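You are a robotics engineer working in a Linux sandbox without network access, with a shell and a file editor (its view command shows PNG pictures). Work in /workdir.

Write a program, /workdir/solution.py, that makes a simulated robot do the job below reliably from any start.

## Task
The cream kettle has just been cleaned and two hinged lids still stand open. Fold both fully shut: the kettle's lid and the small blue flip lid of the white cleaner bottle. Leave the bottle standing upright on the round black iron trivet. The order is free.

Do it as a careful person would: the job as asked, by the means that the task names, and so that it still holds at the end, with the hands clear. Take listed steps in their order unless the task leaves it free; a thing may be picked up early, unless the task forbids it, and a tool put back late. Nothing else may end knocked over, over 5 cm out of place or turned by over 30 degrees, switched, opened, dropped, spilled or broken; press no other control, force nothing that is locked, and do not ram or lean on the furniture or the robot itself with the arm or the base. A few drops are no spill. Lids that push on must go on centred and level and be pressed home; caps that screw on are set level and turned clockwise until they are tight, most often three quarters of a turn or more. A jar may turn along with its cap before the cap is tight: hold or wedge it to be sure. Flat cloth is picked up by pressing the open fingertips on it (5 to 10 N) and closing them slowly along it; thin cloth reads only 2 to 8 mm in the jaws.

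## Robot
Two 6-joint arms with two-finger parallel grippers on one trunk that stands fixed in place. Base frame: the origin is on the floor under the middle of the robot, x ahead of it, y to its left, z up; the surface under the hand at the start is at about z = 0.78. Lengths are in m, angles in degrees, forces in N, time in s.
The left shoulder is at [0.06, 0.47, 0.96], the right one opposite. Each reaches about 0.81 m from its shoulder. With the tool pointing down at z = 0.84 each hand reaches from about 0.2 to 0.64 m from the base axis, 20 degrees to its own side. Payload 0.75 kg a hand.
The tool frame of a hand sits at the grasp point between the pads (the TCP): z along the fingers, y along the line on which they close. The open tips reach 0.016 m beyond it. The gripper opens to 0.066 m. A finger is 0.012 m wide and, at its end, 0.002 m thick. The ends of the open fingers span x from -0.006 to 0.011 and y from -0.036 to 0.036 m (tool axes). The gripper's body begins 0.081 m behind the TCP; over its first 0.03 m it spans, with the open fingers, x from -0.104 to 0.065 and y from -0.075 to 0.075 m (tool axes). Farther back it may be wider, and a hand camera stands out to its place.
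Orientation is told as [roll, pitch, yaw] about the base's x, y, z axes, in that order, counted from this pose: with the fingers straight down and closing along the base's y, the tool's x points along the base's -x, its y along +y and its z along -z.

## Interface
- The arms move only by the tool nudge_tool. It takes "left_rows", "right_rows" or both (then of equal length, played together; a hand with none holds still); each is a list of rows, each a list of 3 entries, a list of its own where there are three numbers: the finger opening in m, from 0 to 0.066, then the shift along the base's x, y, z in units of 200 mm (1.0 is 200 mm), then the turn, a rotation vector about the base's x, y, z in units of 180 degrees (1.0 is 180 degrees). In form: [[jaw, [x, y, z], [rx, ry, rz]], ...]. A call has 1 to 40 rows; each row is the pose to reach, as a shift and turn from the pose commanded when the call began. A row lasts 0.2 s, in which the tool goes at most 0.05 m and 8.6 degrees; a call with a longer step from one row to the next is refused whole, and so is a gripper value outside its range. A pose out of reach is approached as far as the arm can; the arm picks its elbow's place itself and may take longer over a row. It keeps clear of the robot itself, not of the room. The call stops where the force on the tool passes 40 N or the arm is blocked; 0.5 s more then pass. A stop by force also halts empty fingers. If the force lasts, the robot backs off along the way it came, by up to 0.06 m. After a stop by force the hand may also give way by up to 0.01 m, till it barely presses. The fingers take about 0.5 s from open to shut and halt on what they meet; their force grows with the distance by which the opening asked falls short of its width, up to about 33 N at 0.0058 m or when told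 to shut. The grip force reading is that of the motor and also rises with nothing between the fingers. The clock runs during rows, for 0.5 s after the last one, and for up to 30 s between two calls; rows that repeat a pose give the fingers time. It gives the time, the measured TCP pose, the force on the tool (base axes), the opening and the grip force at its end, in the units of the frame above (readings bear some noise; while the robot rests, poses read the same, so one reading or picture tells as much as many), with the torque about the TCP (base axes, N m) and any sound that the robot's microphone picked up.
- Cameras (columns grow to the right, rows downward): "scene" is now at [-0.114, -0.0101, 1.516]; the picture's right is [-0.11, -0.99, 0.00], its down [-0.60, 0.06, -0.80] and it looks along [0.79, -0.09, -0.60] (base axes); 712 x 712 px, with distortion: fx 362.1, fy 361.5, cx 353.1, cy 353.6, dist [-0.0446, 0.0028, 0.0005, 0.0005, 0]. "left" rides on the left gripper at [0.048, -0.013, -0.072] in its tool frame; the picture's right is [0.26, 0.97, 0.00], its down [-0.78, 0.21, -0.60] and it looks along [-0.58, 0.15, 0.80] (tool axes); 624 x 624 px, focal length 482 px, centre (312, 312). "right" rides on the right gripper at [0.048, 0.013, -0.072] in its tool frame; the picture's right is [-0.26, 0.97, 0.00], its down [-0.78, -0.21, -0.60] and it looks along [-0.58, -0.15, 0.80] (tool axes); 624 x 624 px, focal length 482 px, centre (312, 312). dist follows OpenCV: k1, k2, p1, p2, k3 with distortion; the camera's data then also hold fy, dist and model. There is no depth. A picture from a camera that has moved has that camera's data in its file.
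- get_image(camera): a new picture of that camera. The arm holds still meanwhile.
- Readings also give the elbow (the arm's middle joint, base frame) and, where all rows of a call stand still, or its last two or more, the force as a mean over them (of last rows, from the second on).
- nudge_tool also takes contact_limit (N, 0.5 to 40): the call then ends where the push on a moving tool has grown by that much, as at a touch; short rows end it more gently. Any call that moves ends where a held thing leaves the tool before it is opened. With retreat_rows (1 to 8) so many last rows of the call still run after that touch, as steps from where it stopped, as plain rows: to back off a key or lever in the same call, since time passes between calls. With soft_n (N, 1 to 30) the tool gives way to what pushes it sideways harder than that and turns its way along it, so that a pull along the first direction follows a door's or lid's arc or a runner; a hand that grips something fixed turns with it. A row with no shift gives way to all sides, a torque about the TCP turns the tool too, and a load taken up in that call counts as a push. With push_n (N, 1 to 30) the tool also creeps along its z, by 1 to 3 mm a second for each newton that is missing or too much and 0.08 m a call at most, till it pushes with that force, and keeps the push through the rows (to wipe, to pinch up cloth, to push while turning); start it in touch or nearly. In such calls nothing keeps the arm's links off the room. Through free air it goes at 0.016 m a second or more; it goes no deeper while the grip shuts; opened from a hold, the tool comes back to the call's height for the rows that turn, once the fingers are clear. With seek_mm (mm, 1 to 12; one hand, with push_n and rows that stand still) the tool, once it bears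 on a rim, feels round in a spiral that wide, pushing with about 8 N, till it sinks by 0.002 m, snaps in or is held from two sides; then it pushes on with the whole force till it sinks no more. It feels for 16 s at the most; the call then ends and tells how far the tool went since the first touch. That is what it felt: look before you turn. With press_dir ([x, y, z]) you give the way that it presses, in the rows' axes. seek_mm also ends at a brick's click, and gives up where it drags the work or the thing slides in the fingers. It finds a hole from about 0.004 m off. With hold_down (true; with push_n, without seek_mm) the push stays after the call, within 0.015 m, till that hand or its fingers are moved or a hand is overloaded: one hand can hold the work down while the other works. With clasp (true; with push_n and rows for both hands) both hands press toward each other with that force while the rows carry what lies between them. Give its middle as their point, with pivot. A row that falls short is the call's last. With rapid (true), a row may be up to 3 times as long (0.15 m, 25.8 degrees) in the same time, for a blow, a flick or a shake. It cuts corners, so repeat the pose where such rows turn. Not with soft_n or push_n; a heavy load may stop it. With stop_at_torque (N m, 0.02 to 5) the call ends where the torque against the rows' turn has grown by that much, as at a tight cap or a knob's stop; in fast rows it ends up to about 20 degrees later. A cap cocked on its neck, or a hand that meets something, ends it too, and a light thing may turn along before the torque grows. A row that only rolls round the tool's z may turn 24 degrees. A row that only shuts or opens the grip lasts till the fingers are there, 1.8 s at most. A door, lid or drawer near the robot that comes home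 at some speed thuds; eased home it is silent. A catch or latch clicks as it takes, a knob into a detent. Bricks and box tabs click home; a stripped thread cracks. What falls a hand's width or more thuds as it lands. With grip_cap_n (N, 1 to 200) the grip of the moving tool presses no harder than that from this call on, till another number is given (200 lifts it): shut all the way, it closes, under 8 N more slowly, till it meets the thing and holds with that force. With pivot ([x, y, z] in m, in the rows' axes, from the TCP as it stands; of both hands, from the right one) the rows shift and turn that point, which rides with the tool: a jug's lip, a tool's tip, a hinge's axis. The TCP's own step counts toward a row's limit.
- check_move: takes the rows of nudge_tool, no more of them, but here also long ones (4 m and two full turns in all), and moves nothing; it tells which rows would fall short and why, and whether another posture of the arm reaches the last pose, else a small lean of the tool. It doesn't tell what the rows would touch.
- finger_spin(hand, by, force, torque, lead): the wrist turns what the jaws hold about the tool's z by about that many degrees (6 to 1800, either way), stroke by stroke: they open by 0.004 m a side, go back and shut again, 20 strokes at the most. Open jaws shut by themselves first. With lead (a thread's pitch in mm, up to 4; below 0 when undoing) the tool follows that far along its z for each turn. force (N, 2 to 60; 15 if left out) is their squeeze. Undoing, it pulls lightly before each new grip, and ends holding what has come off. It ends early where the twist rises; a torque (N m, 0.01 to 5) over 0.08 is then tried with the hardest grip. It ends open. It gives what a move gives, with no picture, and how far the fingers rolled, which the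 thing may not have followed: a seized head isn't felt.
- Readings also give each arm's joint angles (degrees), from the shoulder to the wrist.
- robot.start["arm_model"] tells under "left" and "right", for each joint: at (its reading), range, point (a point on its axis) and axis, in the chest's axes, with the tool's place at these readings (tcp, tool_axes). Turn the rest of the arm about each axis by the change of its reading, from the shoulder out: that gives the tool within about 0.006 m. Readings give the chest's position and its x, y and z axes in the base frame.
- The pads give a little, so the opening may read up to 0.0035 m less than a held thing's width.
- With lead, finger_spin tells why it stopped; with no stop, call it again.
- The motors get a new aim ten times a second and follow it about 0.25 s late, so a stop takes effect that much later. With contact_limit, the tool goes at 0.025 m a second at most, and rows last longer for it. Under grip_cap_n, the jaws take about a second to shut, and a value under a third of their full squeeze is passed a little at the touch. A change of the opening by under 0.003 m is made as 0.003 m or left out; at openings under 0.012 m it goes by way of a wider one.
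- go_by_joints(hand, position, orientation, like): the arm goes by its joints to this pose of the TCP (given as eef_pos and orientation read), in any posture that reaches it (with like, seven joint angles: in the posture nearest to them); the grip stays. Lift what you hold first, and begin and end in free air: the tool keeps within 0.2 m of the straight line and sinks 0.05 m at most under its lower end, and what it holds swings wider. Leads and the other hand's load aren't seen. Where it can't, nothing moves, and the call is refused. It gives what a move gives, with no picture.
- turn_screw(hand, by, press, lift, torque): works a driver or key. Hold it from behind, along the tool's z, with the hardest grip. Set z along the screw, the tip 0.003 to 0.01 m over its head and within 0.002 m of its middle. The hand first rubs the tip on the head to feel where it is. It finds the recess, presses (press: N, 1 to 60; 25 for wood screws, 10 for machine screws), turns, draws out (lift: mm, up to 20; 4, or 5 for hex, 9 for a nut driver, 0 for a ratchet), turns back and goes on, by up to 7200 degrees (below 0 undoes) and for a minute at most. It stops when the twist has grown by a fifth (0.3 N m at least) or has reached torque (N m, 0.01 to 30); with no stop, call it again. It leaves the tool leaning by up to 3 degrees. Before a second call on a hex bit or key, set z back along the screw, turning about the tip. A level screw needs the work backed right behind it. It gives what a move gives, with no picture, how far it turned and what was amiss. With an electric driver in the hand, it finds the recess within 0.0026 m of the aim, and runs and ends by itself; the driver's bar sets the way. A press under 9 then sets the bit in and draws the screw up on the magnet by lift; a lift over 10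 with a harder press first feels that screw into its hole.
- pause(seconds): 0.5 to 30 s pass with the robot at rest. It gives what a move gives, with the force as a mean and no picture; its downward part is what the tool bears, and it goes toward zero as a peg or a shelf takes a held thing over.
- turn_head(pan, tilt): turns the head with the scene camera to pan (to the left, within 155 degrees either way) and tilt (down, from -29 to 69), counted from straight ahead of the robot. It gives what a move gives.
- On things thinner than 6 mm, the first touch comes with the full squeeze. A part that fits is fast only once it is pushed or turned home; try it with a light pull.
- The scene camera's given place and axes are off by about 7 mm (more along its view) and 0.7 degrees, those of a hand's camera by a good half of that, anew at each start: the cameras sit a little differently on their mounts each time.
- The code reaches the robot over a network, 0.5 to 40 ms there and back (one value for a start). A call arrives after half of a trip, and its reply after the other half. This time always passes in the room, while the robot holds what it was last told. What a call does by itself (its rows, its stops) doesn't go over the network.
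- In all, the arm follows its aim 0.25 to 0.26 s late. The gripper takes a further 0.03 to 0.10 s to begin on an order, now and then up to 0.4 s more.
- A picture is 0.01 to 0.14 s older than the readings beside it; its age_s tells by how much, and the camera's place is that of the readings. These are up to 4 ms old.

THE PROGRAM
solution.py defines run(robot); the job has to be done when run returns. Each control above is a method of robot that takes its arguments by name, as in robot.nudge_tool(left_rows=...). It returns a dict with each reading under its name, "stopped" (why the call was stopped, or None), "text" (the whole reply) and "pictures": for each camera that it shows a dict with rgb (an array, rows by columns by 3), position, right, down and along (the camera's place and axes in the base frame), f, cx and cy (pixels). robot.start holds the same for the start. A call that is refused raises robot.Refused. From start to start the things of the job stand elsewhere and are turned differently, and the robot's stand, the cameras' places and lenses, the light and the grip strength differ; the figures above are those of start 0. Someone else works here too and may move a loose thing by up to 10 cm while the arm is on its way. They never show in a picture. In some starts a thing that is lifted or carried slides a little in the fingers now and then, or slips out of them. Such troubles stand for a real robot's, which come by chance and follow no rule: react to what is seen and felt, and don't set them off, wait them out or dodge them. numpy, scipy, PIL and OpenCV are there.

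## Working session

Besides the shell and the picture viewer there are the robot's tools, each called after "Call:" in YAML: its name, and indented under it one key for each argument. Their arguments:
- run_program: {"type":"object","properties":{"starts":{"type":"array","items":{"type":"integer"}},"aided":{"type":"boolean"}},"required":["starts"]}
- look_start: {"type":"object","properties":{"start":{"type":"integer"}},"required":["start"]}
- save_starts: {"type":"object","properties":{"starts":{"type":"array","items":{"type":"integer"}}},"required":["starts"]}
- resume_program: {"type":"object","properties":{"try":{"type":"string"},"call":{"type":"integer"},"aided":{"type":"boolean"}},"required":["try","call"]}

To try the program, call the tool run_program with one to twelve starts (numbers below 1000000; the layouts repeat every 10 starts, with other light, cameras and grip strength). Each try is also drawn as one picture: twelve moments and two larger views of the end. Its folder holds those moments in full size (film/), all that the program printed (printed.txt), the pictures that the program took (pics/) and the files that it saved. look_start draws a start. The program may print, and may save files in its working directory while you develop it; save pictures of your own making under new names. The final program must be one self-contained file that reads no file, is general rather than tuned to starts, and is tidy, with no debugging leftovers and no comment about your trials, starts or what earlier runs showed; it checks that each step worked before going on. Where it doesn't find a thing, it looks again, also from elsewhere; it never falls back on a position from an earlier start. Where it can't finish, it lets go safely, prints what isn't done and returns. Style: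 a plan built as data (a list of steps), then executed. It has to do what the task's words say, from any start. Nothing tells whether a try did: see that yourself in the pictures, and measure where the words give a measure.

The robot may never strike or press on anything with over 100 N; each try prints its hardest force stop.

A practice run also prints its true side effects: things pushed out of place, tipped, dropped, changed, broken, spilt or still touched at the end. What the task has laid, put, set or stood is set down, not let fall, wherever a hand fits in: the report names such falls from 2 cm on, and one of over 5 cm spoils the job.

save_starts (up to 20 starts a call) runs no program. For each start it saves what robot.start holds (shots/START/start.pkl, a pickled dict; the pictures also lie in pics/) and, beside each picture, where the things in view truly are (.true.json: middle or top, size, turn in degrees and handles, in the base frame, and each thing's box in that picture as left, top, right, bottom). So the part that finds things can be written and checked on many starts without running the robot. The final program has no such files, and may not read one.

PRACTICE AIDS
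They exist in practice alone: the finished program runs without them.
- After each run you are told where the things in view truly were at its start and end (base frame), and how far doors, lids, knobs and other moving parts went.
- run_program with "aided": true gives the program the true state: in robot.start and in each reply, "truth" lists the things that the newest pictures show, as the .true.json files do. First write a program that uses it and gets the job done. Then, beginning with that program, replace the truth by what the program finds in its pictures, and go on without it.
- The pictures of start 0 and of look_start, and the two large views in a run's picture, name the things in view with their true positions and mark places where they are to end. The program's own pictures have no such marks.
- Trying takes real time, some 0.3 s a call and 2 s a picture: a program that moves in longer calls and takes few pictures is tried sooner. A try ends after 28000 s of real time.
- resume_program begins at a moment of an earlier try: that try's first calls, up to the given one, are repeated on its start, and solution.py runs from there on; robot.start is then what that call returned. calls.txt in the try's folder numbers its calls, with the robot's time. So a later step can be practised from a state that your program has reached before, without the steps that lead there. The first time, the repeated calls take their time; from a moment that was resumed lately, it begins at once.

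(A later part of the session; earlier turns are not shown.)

```bash
cd /workdir; cat src/a_base.py src/b_sight.py
```

```text
import math
from collections import Counter
from collections.abc import Callable
from contextlib import suppress
from dataclasses import dataclass
from itertools import product

import cv2
import numpy as np
from scipy.optimize import minimize
from scipy.spatial.transform import Rotation

TABLE = 0.78
OPEN = 0.066
TIP = 0.016                      # how far the fingertips reach beyond the TCP
NIB = np.array([-0.005, 0, TIP])   # the edge of the shut fingertips that pushes lids, in tool axes
UP = np.array([0.0, 0.0, 1.0])
HANDS = ("left", "right")
CAMERAS = ("scene",) + HANDS
JOINTS = [0, 1, 3, 4, 5, 6]      # the six of the seven listed joints that move
LIGHT = [0, 2, 4]                # waist, elbow and wrist, which have far less friction than the shoulder
TOOL_DOWN = np.diag([-1.0, 1.0, -1.0])


class Trouble(Exception):
    """A step did not go as planned."""


# --------------------------------------------------------------------------
# Geometry
# --------------------------------------------------------------------------

def norm(v):
    return float(np.linalg.norm(v))


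def unit(v):
    return np.asarray(v, float) / norm(v)


def rot(v):
    return cv2.Rodrigues(np.asarray(v, float))[0]


def rotvec(matrix):
    return Rotation.from_matrix(matrix).as_rotvec()


def rot_z(angle):
    return rot([0.0, 0.0, angle])


def heading(angle):
    return np.array([math.cos(angle), math.sin(angle), 0.0])


def wrap(angle):
    return (angle + math.pi) % (2 * math.pi) - math.pi


def orthonormal(matrix):
    u, _, vt = np.linalg.svd(matrix)
    return u @ vt


def aim(azimuth, lean, roll):
    """Tool axes that lean from straight down toward an azimuth, rolled about the fingers."""
    return rot_z(azimuth) @ rot([0, -math.radians(lean), 0]) @ TOOL_DOWN @ rot_z(math.radians(roll))


def ring(radius, z):
    a = np.linspace(0, 2 * math.pi, 24, endpoint=False)
    return np.c_[radius * np.cos(a), radius * np.sin(a), np.full(len(a), z)]


class Arm:
    """One arm's chain of joints, with the offsets between their readings and their true angles."""

    def __init__(self, hand, start):
        model = start["arm_model"][hand]
        chest, axes = np.array(start["chest position"]), orthonormal(np.array(start["chest axes"]).T)
        self.hand = hand
        self.side = 1 if hand == "left" else -1
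        self.at = np.radians(model["at"])[JOINTS]
        self.low, self.high = np.radians(model["range"])[JOINTS].T
        self.points = np.array(model["point"])[JOINTS] @ axes.T + chest
        self.axes = np.array([axes @ unit(model["axis"][j]) for j in JOINTS])
        self.tcp = axes @ np.array(model["tcp"]) + chest
        self.tool = axes @ orthonormal(np.array(model["tool_axes"]).T)
        self.shoulder = self.points[1]
        self.length = norm(self.points[2] - self.points[1]) + norm(self.points[4] - self.points[2])
        self.hand_length = norm(self.tcp - self.points[4])
        self.offset = np.zeros(6)

    def chain(self, q):
        """TCP, tool axes, and each joint's point and axis at the joint angles q."""
        turn, shift, points, axes = np.eye(3), np.zeros(3), [], []
        for point, axis, angle in zip(self.points, self.axes, q - self.at):
            points.append(turn @ point + shift)
            axes.append(turn @ axis)
            turn = turn @ rot(axis * angle)
            shift = points[-1] - turn @ point
        return turn @ self.tcp + shift, turn @ self.tool, np.array(points), np.array(axes)

    def true_pose(self, q):
        return self.chain(q + self.offset)[:2]

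    def fingers(self, q, opening):
        """Points that span each finger."""
        tcp, tool = self.true_pose(q)
        points = np.array([[x, y, TIP + 0.001 - back] for back in np.linspace(0, 0.09, 10)
                           for x in (-0.006 - 0.25 * back, min(0.006 + 0.45 * back, 0.035))
                           for y in (opening / 2 - 0.0015, opening / 2 + 0.004 + 0.45 * back)])
        return [tcp + points * [1, side, 1] @ tool.T for side in (1, -1)]

    def links(self, q):
        """Points that span the gripper's body, the forearm and the upper arm."""
        tcp, tool, joints, _ = self.chain(q + self.offset)
        cube = np.array([[x, y, z] for x in (-1, 1) for y in (-1, 1) for z in (-1, 1)])
        body = tcp + (cube * [0.095, 0.09, 0.06] + [-0.015, 0, -0.12]) @ tool.T
        return [body] + [np.vstack([0.04 * cube + a, 0.04 * cube + b])
                         for a, b in ((tcp - 0.15 * tool[:, 2], joints[4]), joints[[4, 2]], joints[[2, 1]])]

    def lead(self, q, way):
        """How far the command must lie beyond joints that move the given ways (-1, 0, 1): sag and friction."""
        points = self.chain(q)[2]
        lever = norm((points[4] - points[1])[:2])
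        return np.radians(np.array([0, -2.85 * lever, -0.25, 0, -0.15, 0])
                          + np.array([0.15, 0.35 + 1.55 * lever, 0.38, 0.1, 0.3, 0.15]) * way)

    def azimuth(self, point):
        return math.atan2(point[1] - self.shoulder[1], point[0] - self.shoulder[0])

    def solve(self, position, axes, seed):
        """Joint readings near seed that truly give this pose, or None."""
        if norm(position - self.hand_length * axes[:, 2] - self.shoulder) > self.length:
            return None
        q = seed.copy()
        for _ in range(40):
            tcp, tool, points, joints = self.chain(q + self.offset)
            error = np.r_[position - tcp, 0.2 * cv2.Rodrigues(axes @ tool.T)[0].ravel()]
            if norm(error) < 1e-4:
                return q
            jac = np.vstack([np.cross(joints, tcp - points).T, 0.2 * joints.T])
            step = np.linalg.solve(jac.T @ jac + 1e-5 * np.eye(6), jac.T @ error)
            q = np.clip(q + step * min(1.0, 0.5 / norm(step)), self.low + 0.02, self.high - 0.02)
        return None

    def bend(self, q, point, target, steps=20):
        """Joint readings that bring a point of the tool toward a target by waist, elbow and wrist alone."""
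        q = q.copy()
        for _ in range(steps):
            tcp, tool, points, joints = self.chain(q + self.offset)
            at = tcp + tool @ point
            jac = np.cross(joints, at - points)[LIGHT].T
            q[LIGHT] += np.linalg.solve(jac.T @ jac + 0.002 * np.eye(3), jac.T @ (target - at))
            if norm(target - at) < 1e-4:
                break
        return np.clip(q, self.low + 0.02, self.high - 0.02)

    def trace(self, q, poses, step):
        """Postures from q on along straight lines through poses, or None where that is out of reach."""
        at, facing = self.true_pose(q)
        postures = []
        for position, axes in poses:
            turn = rotvec(axes @ facing.T)
            count = max(1, math.ceil(max(norm(position - at) / step, norm(turn) / math.radians(5))))
            for share in np.arange(1, count + 1) / count:
                q = self.solve(at + (position - at) * share, rot(turn * share) @ facing, q)
                if q is None:
                    return None
                postures.append(q)
            at, facing = position, axes
        return postures

    def route(self, poses):
        """Postures along straight lines from the first of some poses on, or None."""
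        q = self.posture(*poses[0])
        postures = q is not None and self.trace(q, poses[1:], 0.03)
        return [q] + postures if postures else None

    def stroke(self, q, targets, step):
        """Postures from q on that take the shut fingertips through targets with the shoulder at rest, or None."""
        postures = []
        for target in targets:
            at = self.nib(q)
            for point in np.linspace(at, target, math.ceil(norm(target - at) / step + 1e-6) + 1)[1:]:
                q = self.bend(q, NIB, point)
                postures.append(q)
            if norm(self.nib(q) - target) > 0.001:
                return None
        return postures

    def nib(self, q):
        tcp, tool = self.true_pose(q)
        return tcp + tool @ NIB

    def at_ease(self, q, elbow=25, wrist=12):
        """Whether a posture bends elbow and wrist by so many degrees, and keeps away from the joints' ends."""
        angles = np.degrees(q)
        return elbow < angles[2] < 133 and angles[4] > wrist and abs(angles[5]) < 168

    def posture(self, position, axes):
        """Joint readings for a pose with the elbow up and the wrist bent down, or None."""
        azimuth = self.azimuth(position - self.hand_length * axes[:, 2])
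        seed = np.array([-self.side * azimuth, -0.1, 1.5, 0.0, 1.2, 0.0])
        for roll in (0.0, 2.0, -2.0):
            seed[5] = roll
            q = self.solve(position, axes, seed)
            if q is not None and q[4] > 0:
                return q
        return None


# --------------------------------------------------------------------------
# Cameras, and their calibration on the grain of the table
# --------------------------------------------------------------------------

BEHIND = -5000.0


class View:
    """A picture with the best known pose of its camera."""

    def __init__(self, camera, picture, q=None):
        self.camera, self.q = camera, q
        self.rgb = np.ascontiguousarray(picture["rgb"])
        self.given = (np.array(picture["position"], float),
                      orthonormal(np.array([picture["right"], picture["down"], picture["along"]], float).T))
        self.position, self.axes = self.given
        self.f = picture["f"]
        self.matrix = np.array([[self.f, 0, picture["cx"] - 0.5],
                                [0, picture.get("fy", self.f), picture["cy"] - 0.5], [0, 0, 1.0]])
        self.dist = np.array(picture.get("dist", np.zeros(5)), float)
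        self.slack = np.zeros(6)     # what the arm's model leaves unexplained for this picture
        self.links = 0               # grain matches with other pictures

    def project(self, points):
        """Pixels of points in the base frame; far outside the picture for those behind the camera."""
        local = (np.asarray(points, float) - self.position) @ self.axes
        depth = np.maximum(local[..., 2], 1e-6)
        x, y = np.clip(local[..., 0] / depth, -2, 2), np.clip(local[..., 1] / depth, -2, 2)
        k1, k2, p1, p2, k3 = self.dist
        r = x * x + y * y
        gain = 1 + r * (k1 + r * (k2 + r * k3))
        x, y = x * gain + 2 * p1 * x * y + p2 * (r + 2 * x * x), y * gain + p1 * (r + 2 * y * y) + 2 * p2 * x * y
        pixels = np.stack([x, y], -1) * np.diag(self.matrix)[:2] + self.matrix[:2, 2]
        pixels[local[..., 2] < 0.01] = BEHIND
        return pixels

    def outline(self, points):
        """Outline in the picture of the convex body that points span, or None where it is behind the camera."""
        pixels = self.project(points)
        pixels = pixels[pixels[:, 0] != BEHIND]
        return cv2.convexHull(pixels.astype(np.float32))[:, 0] if len(pixels) > 2 else None

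    def local_rays(self, pixels):
        xy = cv2.undistortPoints(np.asarray(pixels, float).reshape(-1, 1, 2), self.matrix, self.dist)
        return np.c_[xy.reshape(-1, 2), np.ones(len(xy))]

    def hit(self, pixels, z):
        """Where the rays through pixels meet the level plane at height z."""
        rays = self.local_rays(pixels) @ self.axes.T
        return self.position + rays * ((z - self.position[2]) / np.minimum(rays[:, 2], -1e-6))[:, None]

    def inside(self, pixels, margin=2):
        height, width = self.rgb.shape[:2]
        return ((pixels[..., 0] > margin) & (pixels[..., 0] < width - 1 - margin)
                & (pixels[..., 1] > margin) & (pixels[..., 1] < height - 1 - margin))


def sample(image, pixels):
    """Bilinear values of an image at an array of pixels."""
    flat = np.asarray(pixels, np.float32).reshape(-1, 2)
    padded = np.zeros((-(-len(flat) // 1024) * 1024, 2), np.float32)
    padded[:len(flat)] = flat
    values = cv2.remap(image, padded.reshape(-1, 1024, 2), None, cv2.INTER_LINEAR, borderMode=cv2.BORDER_REPLICATE)
    return values.reshape((-1,) + image.shape[2:])[:len(flat)].reshape(pixels.shape[:-1] + image.shape[2:])


def blur(image, sigma):
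    return cv2.GaussianBlur(image, (0, 0), sigma)


def level_grid(x_range, y_range, z, step):
    x, y = np.meshgrid(np.arange(*x_range, step), np.arange(*y_range, step), indexing="ij")
    return np.stack([x, y, np.full(x.shape, z)], -1)


class Calibration:
    """Finds the cameras' true poses and the arms' joint offsets from the table top that all pictures share."""

    STEP = 0.0015
    FIRST = {"left": 0, "right": 12, "scene": 24}
    ARM_PRIOR = np.r_[np.radians([1.5, 1.5, 1.5, 3, 2, 2]), [0.004] * 3, np.radians([0.5] * 3)]
    PRIOR = np.r_[ARM_PRIOR, ARM_PRIOR, 0.005, 0.005, 0.008, np.radians([0.6] * 3)]
    SLACK = np.r_[[0.001] * 3, np.radians([0.15] * 3)]

    def __init__(self, arms):
        self.arms, self.views, self.pairs = arms, [], []
        self.errors = np.zeros(len(self.PRIOR))
        self.grid = level_grid((0.1, 0.9), (-0.7, 0.7), TABLE, self.STEP)
        self.sift = cv2.SIFT_create(2500, contrastThreshold=0.02, edgeThreshold=15, enable_precise_upscale=True)

    def add(self, view):
        self.place(view)
        self.describe(view)
        shared = [np.count_nonzero(view.cover & other.cover) for other in self.views]
        partners = set(np.argsort(shared)[-4:]) | set(range(min(1, len(shared))))
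        self.views.append(view)
        for index in partners:
            rays = self.match(self.views[index], view)
            if rays is not None:
                self.pairs.append((index, len(self.views) - 1) + rays)
                view.links += len(rays[0])
                self.views[index].links += len(rays[0])
        if view.links:
            self.adjust()

    def place(self, view):
        """Sets a view's pose from the errors found so far; returns its derivative by them."""
        first = self.FIRST[view.camera]
        position, axes = view.given
        jac = np.zeros((6, len(self.errors)))
        frame = axes
        if view.camera != "scene":
            arm = self.arms[view.camera]
            read_tcp, read_tool = arm.chain(view.q)[:2]
            tcp, frame, points, joints = arm.chain(view.q + arm.offset)
            turn = frame @ read_tool.T
            position, axes = tcp + turn @ (position - read_tcp), turn @ axes
            jac[:, first:first + 6] = np.vstack([np.cross(joints, position - points).T, joints.T])
            first += 6
        mount = self.errors[first:first + 6]
        jac[:3, first:first + 3] = jac[3:, first + 3:first + 6] = frame
        view.position = position + frame @ mount[:3] + view.slack[:3]
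        view.axes = rot(frame @ mount[3:] + view.slack[3:]) @ axes
        return jac

    def describe(self, view):
        """Features of the picture as laid flat on the table."""
        pixels = view.project(self.grid)
        seen = view.inside(pixels)
        weight = seen.astype(np.float32)
        grey = np.log(cv2.cvtColor(view.rgb, cv2.COLOR_RGB2GRAY).astype(np.float32) + 8)
        detail = view.f * self.STEP / max(view.position[2] - TABLE, 0.05)
        flat = sample(blur(grey, max(0.3, 0.35 * detail)), pixels) * weight
        flat = blur((flat - blur(flat, 13) / (blur(weight, 13) + 1e-6)) * weight, 0.8)
        flat = np.clip(128 + 300 * flat, 0, 255).astype(np.uint8)
        found = self.sift.detect(flat, cv2.erode(seen.astype(np.uint8), np.ones((9, 9), np.uint8)))
        keys = [cv2.KeyPoint(*key.pt, key.size, 0, key.response, key.octave)
                for key in {key.pt: key for key in found}.values()]
        view.cover, view.spots = seen[::10, ::10], np.zeros((0, 3))
        if keys:
            keys, words = self.sift.compute(flat, keys)
            cells = np.array([key.pt for key in keys])[:, ::-1]
            view.spots = self.grid[0, 0] + np.c_[cells * self.STEP, np.zeros(len(cells))]
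            view.words = np.sqrt(words / (words.sum(1, keepdims=True) + 1e-6))
            view.rays = view.local_rays(view.project(view.spots))

    @staticmethod
    def match(a, b):
        """Rays of two views through the same spots of the table, or None."""
        if min(len(a.spots), len(b.spots)) < 30:
            return None
        likeness = a.words @ b.words.T
        for axis in (0, 1):
            apart = a.spots[:, axis, None].astype(np.float32) - b.spots[:, axis].astype(np.float32)
            likeness[np.abs(apart) > 0.12] = 0
        i, j = np.arange(len(likeness)), likeness.argmax(1)
        best, mutual = likeness[i, j], likeness.argmax(0)[j] == i
        likeness[i, j] = 0
        good = mutual & (best > 0.7) & (1 - best < 0.8 * (1 - likeness.max(1)))
        i, j = i[good], j[good]
        if len(i) < 30:
            return None
        warp, fits = cv2.findHomography(a.spots[i, :2] * 1000, b.spots[j, :2] * 1000, cv2.RANSAC, 2.0, maxIters=3000)
        if warp is None or fits.sum() < 30:
            return None
        keep = np.flatnonzero(fits)
        keep = np.random.default_rng(0).permutation(keep)[:150]
        if a.spots[i[keep], :2].std(0).min() < 0.015:
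            return None
        return a.rays[i[keep]], b.rays[j[keep]]

    @staticmethod
    def landing(view, rays):
        """Where rays meet the table, and the derivative of that by the camera's shift and turn."""
        rays = rays @ view.axes.T
        arms = rays * ((TABLE - view.position[2]) / rays[:, 2])[:, None]
        shift = np.zeros((len(rays), 2, 3))
        shift[:, 0, 0] = shift[:, 1, 1] = 1
        shift[:, :, 2] = -rays[:, :2] / rays[:, 2:]
        return (view.position + arms)[:, :2], np.concatenate([shift, np.cross(arms[:, None], shift)], 2)

    def adjust(self):
        """Robust Gauss-Newton over the shared errors and each picture's own slack."""
        shared, count = len(self.errors), len(self.views)
        prior = np.r_[self.PRIOR, np.tile(self.SLACK, count)] ** -2
        for scale in (0.02, 0.005, 0.002, 0.001, 0.0007, 0.0007):
            chain = np.hstack([np.vstack([self.place(view) for view in self.views]), np.eye(6 * count)])
            hessian, gradient = np.zeros((6 * count, 6 * count)), np.zeros(6 * count)
            for a, b, rays_a, rays_b in self.pairs:
                (at_a, jac_a), (at_b, jac_b) = self.landing(self.views[a], rays_a), self.landing(self.views[b], rays_b)
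                gap = at_a - at_b
                jac = np.concatenate([jac_a, -jac_b], 2)
                for column, index in ((2, a), (8, b)):   # gaps count relative to the cameras' heights
                    jac[:, :, column] -= 0.5 * gap / (self.views[index].position[2] - TABLE)
                weight = np.repeat(1 / (1 + (gap ** 2).sum(1) / scale ** 2), 2) / 0.001 ** 2
                jac, cells = jac.reshape(-1, 12), np.r_[6 * a:6 * a + 6, 6 * b:6 * b + 6]
                hessian[np.ix_(cells, cells)] += jac.T @ (jac * weight[:, None])
                gradient[cells] += jac.T @ (gap.ravel() * weight)
            state = np.concatenate([self.errors] + [view.slack for view in self.views])
            state -= np.linalg.solve(chain.T @ hessian @ chain + np.diag(prior), chain.T @ gradient + prior * state)
            self.errors = state[:shared]
            for view, slack in zip(self.views, state[shared:].reshape(-1, 6)):
                view.slack = slack
            for hand, arm in self.arms.items():
                arm.offset = self.errors[self.FIRST[hand]:self.FIRST[hand] + 6]
        for view in self.views:
            self.place(view)
```

```bash
cd /workdir; cat src/c_find.py
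```

```text
# --------------------------------------------------------------------------
# The things, found by fitting their outlines to the pictures
# --------------------------------------------------------------------------

# What a part of a thing looks like. An edge is expected wherever the SHADE changes.
BLUE, PALE, DARK, SHADE = np.eye(4)
BACKGROUND = 0.5 * SHADE
WORKPLACE = (0.20, 0.68), (-0.55, 0.55)


def halved(image):
    height, width = image.shape[0] // 2, image.shape[1] // 2
    return image[:2 * height, :2 * width].reshape(height, 2, width, 2, -1).mean((1, 3))


def edges(image):
    """Which way an image's edges run, as cosine and sine of twice their angle, fading where they are faint."""
    dx, dy = (cv2.Sobel(blur(image, 0.6), cv2.CV_32F, *order, scale=1 / 8) for order in ((1, 0), (0, 1)))
    xx, yy, xy = ((a * b).mean(2) for a, b in ((dx, dx), (dy, dy), (dx, dy)))
    return np.dstack([xx - yy, 2 * xy]) / (xx + yy + 0.01)[..., None]


def uncovered(view, bodies):
    """Mask of the pixels that none of some convex bodies covers."""
    free = np.ones(view.rgb.shape[:2], np.uint8)
    for points in bodies:
        outline = view.outline(points)
        if outline is not None:
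            cv2.fillConvexPoly(free, np.int32(outline), 0)
    return free


def strike_out(thing, views):
    """Takes a thing that was found out of the views' maps, so that it does not count against what it hides."""
    for view in views:
        free = cv2.erode(uncovered(view, [points for _, points in thing.parts()]), np.ones((7, 7), np.uint8))[..., None]
        for maps in view.maps:
            maps[:] = maps * free
            free = halved(free)


def evidence(view, hidden, table_colours):
    """Gives a view maps, fine to coarse: blue, pale and dark beside the table, not hidden, and the edges."""
    free = uncovered(view, hidden)
    log = np.log(blur(view.rgb.astype(np.float32), 0.7) + 6)
    pixels = view.project(level_grid((0.28, 0.62), (-0.45, 0.45), TABLE, 0.01))
    pixels = pixels[view.inside(pixels) & (sample(free, pixels) > 0)]
    if len(pixels) > 300:
        table_colours.append(np.median(sample(log, pixels), axis=0))
    log -= np.median(table_colours or log.reshape(-1, 3), axis=0)
    light = log.mean(2)
    blue = np.tanh((log[..., 2] - log[..., 0] - 0.55) / 0.2)
    dark = np.tanh((-light - 0.45) / 0.5)
    pale = np.maximum(np.tanh((light - 0.1) / 0.35), 0.5 * blue)
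    maps = np.dstack([blue, pale, dark, np.ones_like(blue)]) * free[..., None]
    view.maps = []
    for _ in range(5):
        view.maps.append(np.int8(100 * np.dstack([maps, edges(log) * maps[..., 3:]])))
        maps, log = halved(maps), halved(log)


def turns(count):
    return [rot_z(2 * math.pi * k / count) for k in range(count)]


def drum(radius, bottom, top):
    return np.vstack([ring(radius, bottom), ring(radius, top)])


def oval(half_thick, half_wide, z):
    circle = ring(1.0, 0.0)
    return np.sign(circle) * np.abs(circle) ** 0.7 * [half_thick, half_wide, 0] + [0, 0, z]


def rod(start, end, radius):
    ball = radius * np.vstack([np.eye(3), -np.eye(3)])
    return np.vstack([ball + start, ball + end])


@dataclass
class Thing:
    """A thing's pose. Each kind gives its convex PARTS, a landmark (MARK, with its LOOK), the DETAIL at which it is
    viewed, the width of the BAND that an edge counts for, and the share of its edges that makes a fit SURE."""
    foot: np.ndarray
    axes: np.ndarray
    lid: float = 0.0
    LOOSE = None

    def at(self, points):
        return self.foot + np.asarray(points) @ self.axes.T

    def mark(self):
        return self.at(self.MARK)

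    def on_lid(self, angle, points):
        """Points of the lid, counted from its hinge, when the lid stands open by angle."""
        return self.at(self.HINGE + np.asarray(points) @ rot([0, -math.radians(angle), 0]).T)

    def parts(self):
        parts = [(look, self.at(points)) for look, points in self.PARTS]
        return parts + [(self.LOOK, self.on_lid(self.lid, self.LID))] if self.LIDS[-1] else parts

    def tilt(self):
        return math.degrees(math.acos(min(self.axes[2, 2], 1.0)))

    def moved(self, x=0.0, y=0.0, z=0.0, roll=0.0, pitch=0.0, yaw=0.0, lid=0.0):
        """The thing shifted, and turned about its landmark."""
        axes = rot([roll, pitch, 0]) @ rot_z(yaw) @ self.axes
        return type(self)(self.mark() + [x, y, z] - axes @ self.MARK, axes, min(max(self.lid + lid, 0.0), 150.0))


class Kettle(Thing):
    """Its x runs from the handle to the spout."""
    NAME, LOOK, DETAIL, BAND, SURE = "kettle", DARK, 0.003, 0.1, 0.38
    SPINS, LIDS, FREE = 24, (0, 40, 82), dict(x=0.008, y=0.008, yaw=0.15)
    MARK, HINGE = np.array([0.0, 0.0, 0.196]), np.array([-0.062, 0.0, 0.199])
    LID = np.minimum(drum(0.06, 0.0, 0.008) + [0.062, 0, 0], 0.1)
    HANDLE = [[-0.068, 0, 0.18], [-0.115, 0, 0.175], [-0.128, 0, 0.15], [-0.125, 0, 0.06], [-0.085, 0, 0.045]]
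    PARTS = [(DARK, drum(0.078, 0.0, 0.016)), (PALE + SHADE, np.vstack([ring(0.078, 0.02), ring(0.06, 0.196)])),
             (DARK, np.vstack([ring(0.057, 0.197), [[0.085, 0, 0.197]]]))]
    PARTS += [(DARK, rod(start, end, 0.011)) for start, end in zip(HANDLE, HANDLE[1:])]

    def posts(self):
        """Upright cylinders (x, y, top, radius) that enclose the thing."""
        posts = [[*self.at([0, 0, 0.228]), 0.08], [*self.at([-0.11, 0, 0.19]), 0.03]]
        return posts + [[*self.on_lid(self.lid, [0.12, y, 0]), 0.035] for y in (-0.03, 0.03)]


class Trivet(Thing):
    NAME, LOOK, DETAIL, BAND, SURE = "trivet", DARK, 0.0025, 0.5, 0.2
    SPINS, LIDS, FREE = 1, (0,), dict(x=0.008, y=0.008)
    RADIUS, MARK = 0.09, np.array([0.0, 0.0, 0.018])
    PARTS = [(DARK + 0.2 * SHADE, drum(RADIUS, 0.008, 0.018)), (DARK, ring(0.081, 0.018))]

    def posts(self):
        return [[*self.mark(), self.RADIUS]]


class Bottle(Thing):
    """Its x runs from the lid's hinge to the lid's tab, through the body's thin side."""
    NAME, LOOK, DETAIL, BAND, SURE = "bottle", BLUE, 0.001, 0.025, 0.36
    SPINS, LIDS, FREE = 16, (0, 40, 80, 120), dict(x=0.004, y=0.004, yaw=0.2, lid=15)
    POSE = dict(x=0.004, y=0.004, z=0.004, roll=0.05, pitch=0.05, yaw=0.15)
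    LOOSE = dict(POSE, lid=15)
    MARK, HINGE = np.array([0.0, 0.0, 0.2]), np.array([-0.02, 0.0, 0.207])
    LID = drum(0.02, -0.002, 0.008) + [0.02, 0, 0]
    BODY = np.vstack([oval(0.02, 0.036, 0.0), oval(0.023, 0.04, 0.015), oval(0.023, 0.04, 0.15), ring(0.016, 0.19)])
    PARTS = [(0.15 * PALE + 0.8 * SHADE, BODY), (BLUE, drum(0.02, 0.19, 0.205))]

    def posts(self):
        posts = [[*self.at([0, 0, z])[:2], self.at([0, 0, z])[2] + 0.025, 0.042] for z in (0.03, 0.09, 0.15)]
        return posts + [[*self.mark() + 0.016 * UP, 0.022], [*self.on_lid(self.lid, [0.025, 0, 0]) + 0.015 * UP, 0.022]]


def overlap(view, parts, mark, detail):
    """How much of the parts' blue, pale and dark areas and of their edges a view bears out, and how much it shows."""
    scale = view.f / max(norm(mark - view.position), 0.04)
    level = int(np.clip(round(math.log2(scale * detail)), 0, len(view.maps) - 1))
    maps, shrink = view.maps[level], 2 ** level
    parts = sorted(parts, key=lambda part: -norm(part[1].mean(0) - view.position))
    drawn = [(look, (outline + 0.5) / shrink - 0.5) for look, points in parts
             if (outline := view.outline(points)) is not None]
    corners = np.vstack([outline for _, outline in drawn] or [[-9, -9]])
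    left, top = np.maximum(np.floor(corners.min(0)) - 2, 0).astype(int)
    right, bottom = np.maximum(np.ceil(corners.max(0)) + 3, 0).astype(int)
    window = maps[top:bottom, left:right]
    if not window.size:
        return np.zeros((2, 4))
    canvas = np.full(window.shape[:2] + (4,), 255 * BACKGROUND, np.uint8)
    for look, outline in drawn:
        cv2.fillConvexPoly(canvas, np.int32((outline - [left, top]) * 16), (255 * look).tolist(), cv2.LINE_AA, 4)
    dx, dy = (d.ravel() / np.float32(8) for d in cv2.spatialGradient(np.ascontiguousarray(canvas[..., 3])))
    edge = np.hypot(dx, dy) + 1e-6
    expected = np.vstack([canvas.reshape(-1, 4).T[:3], edge, (dx * dx - dy * dy) / edge, 2 * dx * dy / edge])
    sums = expected @ window.reshape(-1, 6).astype(np.float32) / (255 * 100)
    pixel = shrink / scale
    return np.array([[*sums.diagonal()[:3], sums[4, 4] + sums[5, 5]], sums[:4, 3]]) * pixel ** np.array([2, 2, 2, 1])


def score(thing, views, coarse=1, mark=None):
    """How well a pose fits. Each edge pays a toll, so that a lid is not imagined into a busy background."""
    parts, mark = thing.parts(), thing.mark() if mark is None else mark
    found, shown = sum(overlap(view, parts, mark, coarse * thing.DETAIL) for view in views)
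    return found[:3].sum() + thing.BAND * (found[3] - shown[3] * thing.SURE / coarse ** 2)


def sure(thing, views, demand=1.0):
    """Whether the views show enough of a thing's edges, and bear them out."""
    found, shown = sum(overlap(view, thing.parts(), thing.mark(), thing.DETAIL)[:, 3] for view in views)
    return shown > 0.05 and found > demand * thing.SURE * shown


def refine(thing, views, steps, passes=(2, 1)):
    """The best fit near a guess; steps names what may change, and by about how much."""
    mark = thing.mark()
    for coarse in passes:
        def varied(x, start=thing):
            return start.moved(**{name: step * value for (name, step), value in zip(steps.items(), x)})
        best = minimize(lambda x: -score(varied(x), views, coarse, mark), np.zeros(len(steps)), method="Nelder-Mead",
                        options={"initial_simplex": coarse / 2 * np.eye(len(steps) + 1, len(steps), -1),
                                 "xatol": 0.04, "fatol": 1.0, "maxfev": 60 * len(steps)})
        thing = varied(best.x)
    return thing


def best_of(guesses, views, count=1, coarse=1):
    """The best guesses that lie apart from each other."""
    chosen = []
    for guess in sorted(guesses, key=lambda thing: -score(thing, views, coarse)):
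        if len(chosen) < count and all(norm(guess.foot - other.foot) > 0.03 for other in chosen):
            chosen.append(guess)
    return chosen


def spun(thing, views, coarse):
    """A thing with the turn about its own axis and the angle of its lid that fit best."""
    guesses = [type(thing)(thing.foot, thing.axes @ turn, lid) for turn in turns(thing.SPINS) for lid in thing.LIDS]
    return best_of([thing] + guesses, views, coarse=coarse)[0]


def anywhere(kind):
    """Guesses of a large thing all over the workplace."""
    return [kind(spot, np.eye(3)) for spot in level_grid(*WORKPLACE, TABLE, 0.02).reshape(-1, 3)]


def by_cap(views, height, stances):
    """Guesses of the bottle with its cap at a height, wherever the views on balance show blue there."""
    grid = level_grid(*WORKPLACE, height, 0.006).reshape(-1, 3)
    votes = np.zeros(len(grid))
    for view in views:
        pixels = view.project(grid)
        votes += sample(np.float32(view.maps[1][..., 0]), pixels / 2) * view.inside(pixels)
    spots = [grid[index] for index in np.argsort(-votes)[:400] if votes[index] > 0.2 * max(votes.max(), 1)]
    return [Bottle(spot - axes @ Bottle.MARK, axes) for spot in spots for axes in stances]


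def search(guesses, views):
    """The best fits that come of some rough guesses."""
    near = [spun(refine(guess, views, dict(x=0.008, y=0.008), (3,)), views, 2)
            for guess in best_of(guesses, views, 10, coarse=3)]
    fits = [refine(guess, views, guess.FREE) for guess in best_of(near, views, 2, coarse=2)]
    return [refine(spun(fit, views, 1), views, fit.LOOSE or fit.FREE) for fit in fits]
```

```bash
cd /workdir; cat src/d_rig.py
```

```text
# --------------------------------------------------------------------------
# The robot, moved in true coordinates
# --------------------------------------------------------------------------

# Balls (x, y, z in tool axes, radius) that enclose the open gripper with its cameras.
HAND_BALLS = np.array([[0, 0.033, 0.005, 0.013], [0, -0.033, 0.005, 0.013], [0, 0, 0.005, 0.013],
                       [0.01, 0.04, -0.04, 0.03], [0.01, -0.04, -0.04, 0.03],
                       [0.02, 0.06, -0.1, 0.045], [0.02, -0.06, -0.1, 0.045], [0.03, 0, -0.09, 0.045],
                       [-0.085, 0, -0.115, 0.045], [0, 0, -0.16, 0.05]])
NOTICED = np.radians([0.04, 0.2, 0.08, 0.08, 0.08, 0.08])    # smaller moves of a joint are not worth its friction


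class Rig:
    def __init__(self, robot):
        self.robot = robot
        self.state = dict(robot.start)
        self.arms = {hand: Arm(hand, robot.start) for hand in HANDS}
        self.calibration = Calibration(self.arms)
        self.table_colours = {camera: [] for camera in CAMERAS}
        self.jaw = {hand: OPEN for hand in HANDS}
        self.way = {hand: np.zeros(6) for hand in HANDS}     # how each joint moved last
        self.clicks = 0

    def note(self, reply):
        self.state.update(reply)
        self.clicks += "click" in str(reply.get("heard"))
        return reply

    def joints(self, hand):
        return np.radians(self.state[hand + "_joint angles"])[JOINTS]

    def pose(self, hand):
        return self.arms[hand].true_pose(self.joints(hand))

    def opening(self, hand):
        return self.state[hand + "_opening"]

    def look(self, camera):
        picture = self.robot.get_image(camera=camera)["pictures"][camera]
        view = View(camera, picture, self.joints(camera) if camera in HANDS else None)
        self.calibration.add(view)
        hidden = []
        for hand, arm in self.arms.items():
            hidden += arm.fingers(self.joints(hand), self.opening(hand))
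            if hand != camera:
                hidden += arm.links(self.joints(hand))
        evidence(view, hidden, self.table_colours[camera])
        return view

    def play(self, hand, postures, jaw=None, rest=1):
        """Takes a hand through joint postures that lie one row apart, leading each joint by its friction."""
        if not postures:
            raise Trouble("the %s hand cannot reach along its path" % hand)
        arm, q = self.arms[hand], self.joints(hand)
        if jaw is not None:
            self.jaw[hand] = jaw
        poses = [arm.chain(q + arm.lead(q, self.way[hand]))[:2]]
        way = np.where(np.abs(np.array(postures) - q).max(0) > NOTICED, self.way[hand], 0)
        for posture in postures:
            moved = np.abs(posture - q) > NOTICED
            way, q = np.where(moved, np.sign(posture - q), way), np.where(moved, posture, q)
            (at, facing), (position, axes) = poses[-1], arm.chain(posture + arm.lead(posture, way))[:2]
            turn = rotvec(axes @ facing.T)
            count = max(1, math.ceil(max(norm(position - at) / 0.047, norm(turn) / math.radians(8.3))))
            poses += [(at + (position - at) * k / count, rot(turn * k / count) @ facing) for k in range(1, count + 1)]
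        poses += poses[-1:] * rest
        self.way[hand] = way
        for first in range(0, len(poses) - 1, 40):
            at, facing = poses[first]
            self.send(hand, [(position - at, rotvec(axes @ facing.T)) for position, axes in poses[first + 1:first + 41]])

    def send(self, hand, moves, **options):
        rows = [[self.jaw[hand], (shift / 0.2).tolist(), (turn / math.pi).tolist()] for shift, turn in moves]
        try:
            stopped = self.note(self.robot.nudge_tool(**{hand + "_rows": rows}, **options))["stopped"]
        except self.robot.Refused as refusal:
            stopped = refusal
        if stopped:
            self.way[hand] = np.zeros(6)
            raise Trouble("the %s hand was stopped: %s" % (hand, stopped))

    def glide(self, hand, poses, step):
        self.play(hand, self.arms[hand].trace(self.joints(hand), poses, step))

    def reach(self, hand, position, axes, step):
        """Glides to a pose, and on while a load keeps the hand short of it."""
        for _ in range(3):
            self.glide(hand, [(position, axes)], step)
            if norm(self.pose(hand)[0] - position) < 0.006:
                return

    def press(self, hand, depth):
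        """Lowers the command by a little; returns how far the hand followed."""
        before = self.pose(hand)[0][2]
        self.send(hand, [(-depth * UP, np.zeros(3))] * 2)
        return before - self.pose(hand)[0][2]

    def stroke(self, hand, targets, step):
        self.play(hand, self.arms[hand].stroke(self.joints(hand), targets, step))

    def settle(self, hand, target, point=np.zeros(3), within=0.002):
        """Makes up for what the soft joints have left between a point of the tool and its target."""
        for _ in range(3):
            tcp, tool = self.pose(hand)
            if norm(tcp + tool @ point - target) > within:
                self.play(hand, [self.arms[hand].bend(self.joints(hand), point, target, 2)])

    def holds(self, hand):
        return self.jaw[hand] == 0 and self.opening(hand) > 0.015

    def grip(self, hand, jaw, **options):
        """Moves the fingers and waits until they have come to rest."""
        self.jaw[hand] = jaw
        for _ in range(5):
            before = self.opening(hand)
            self.send(hand, [(np.zeros(3), np.zeros(3))] * 4, **options)
            if abs(self.opening(hand) - before) < 0.0005 or abs(self.opening(hand) - jaw) < 0.002:
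                return

    def room(self, hand, q, posts):
        """Least gap between the hand with its forearm and upright cylinders (x, y, top, radius)."""
        arm = self.arms[hand]
        tcp, tool, points, _ = arm.chain(q + arm.offset)
        forearm = np.linspace(points[4], points[2], 5)
        centres = np.vstack([tcp + HAND_BALLS[:, :3] @ tool.T, forearm])
        return gap(centres, np.r_[HAND_BALLS[:, 3], [0.05] * len(forearm)], posts)

    def swing(self, hand, goal):
        arm, q = self.arms[hand], self.joints(hand)
        fine = [arm.chain(posture)[:2] for posture in np.linspace(q, goal, 21)]
        count = 20 * max(max(norm(b[0] - a[0]) / 0.035, norm(rotvec(b[1] @ a[1].T)) / math.radians(7.5))
                         for a, b in zip(fine, fine[1:]))
        self.play(hand, list(np.linspace(q, goal, math.ceil(count) + 2)[1:]), jaw=OPEN, rest=2)

    def travel(self, hand, goal, posts):
        """Swings an empty hand to a posture, with the shoulder raised as far as it takes to pass over the posts."""
        start = self.joints(hand)
        if np.abs(goal - start).max() < math.radians(2):
            return
        needed = min(0.025, self.room(hand, start, posts), self.room(hand, goal, posts)) - 0.005
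        for raised in np.radians([0, 8, 16, 24, 32, 45]):
            lift = np.array([0, -raised, 0, 0, 0, 0])
            stops = [start, start + lift, goal + lift, goal] if raised else [start, goal]
            if all(self.room(hand, q, posts) > needed for a, b in zip(stops, stops[1:]) for q in np.linspace(a, b, 25)):
                for stop in stops[1:]:
                    self.swing(hand, stop)
                return
        raise Trouble("the %s hand finds no clear way" % hand)

    def withdraw(self, hand, distance):
        """Backs a hand off along its fingers."""
        arm, q = self.arms[hand], self.joints(hand)
        tcp, tool = self.pose(hand)
        back = -distance * tool[:, 2]
        self.play(hand, arm.trace(q, [(tcp + back, tool)], 0.012) or arm.stroke(q, [arm.nib(q) + back], 0.012))


def gap(centres, radii, posts):
    """Least gap between balls and upright cylinders (x, y, top, radius)."""
    posts = np.array(posts)
    aside = np.linalg.norm(centres[:, None, :2] - posts[:, :2], axis=2) - posts[:, 3]
    above = centres[:, 2:] - posts[:, 2]
    return (np.hypot(np.maximum(aside, 0), np.maximum(above, 0)) - np.reshape(radii, (-1, 1))).min()
```

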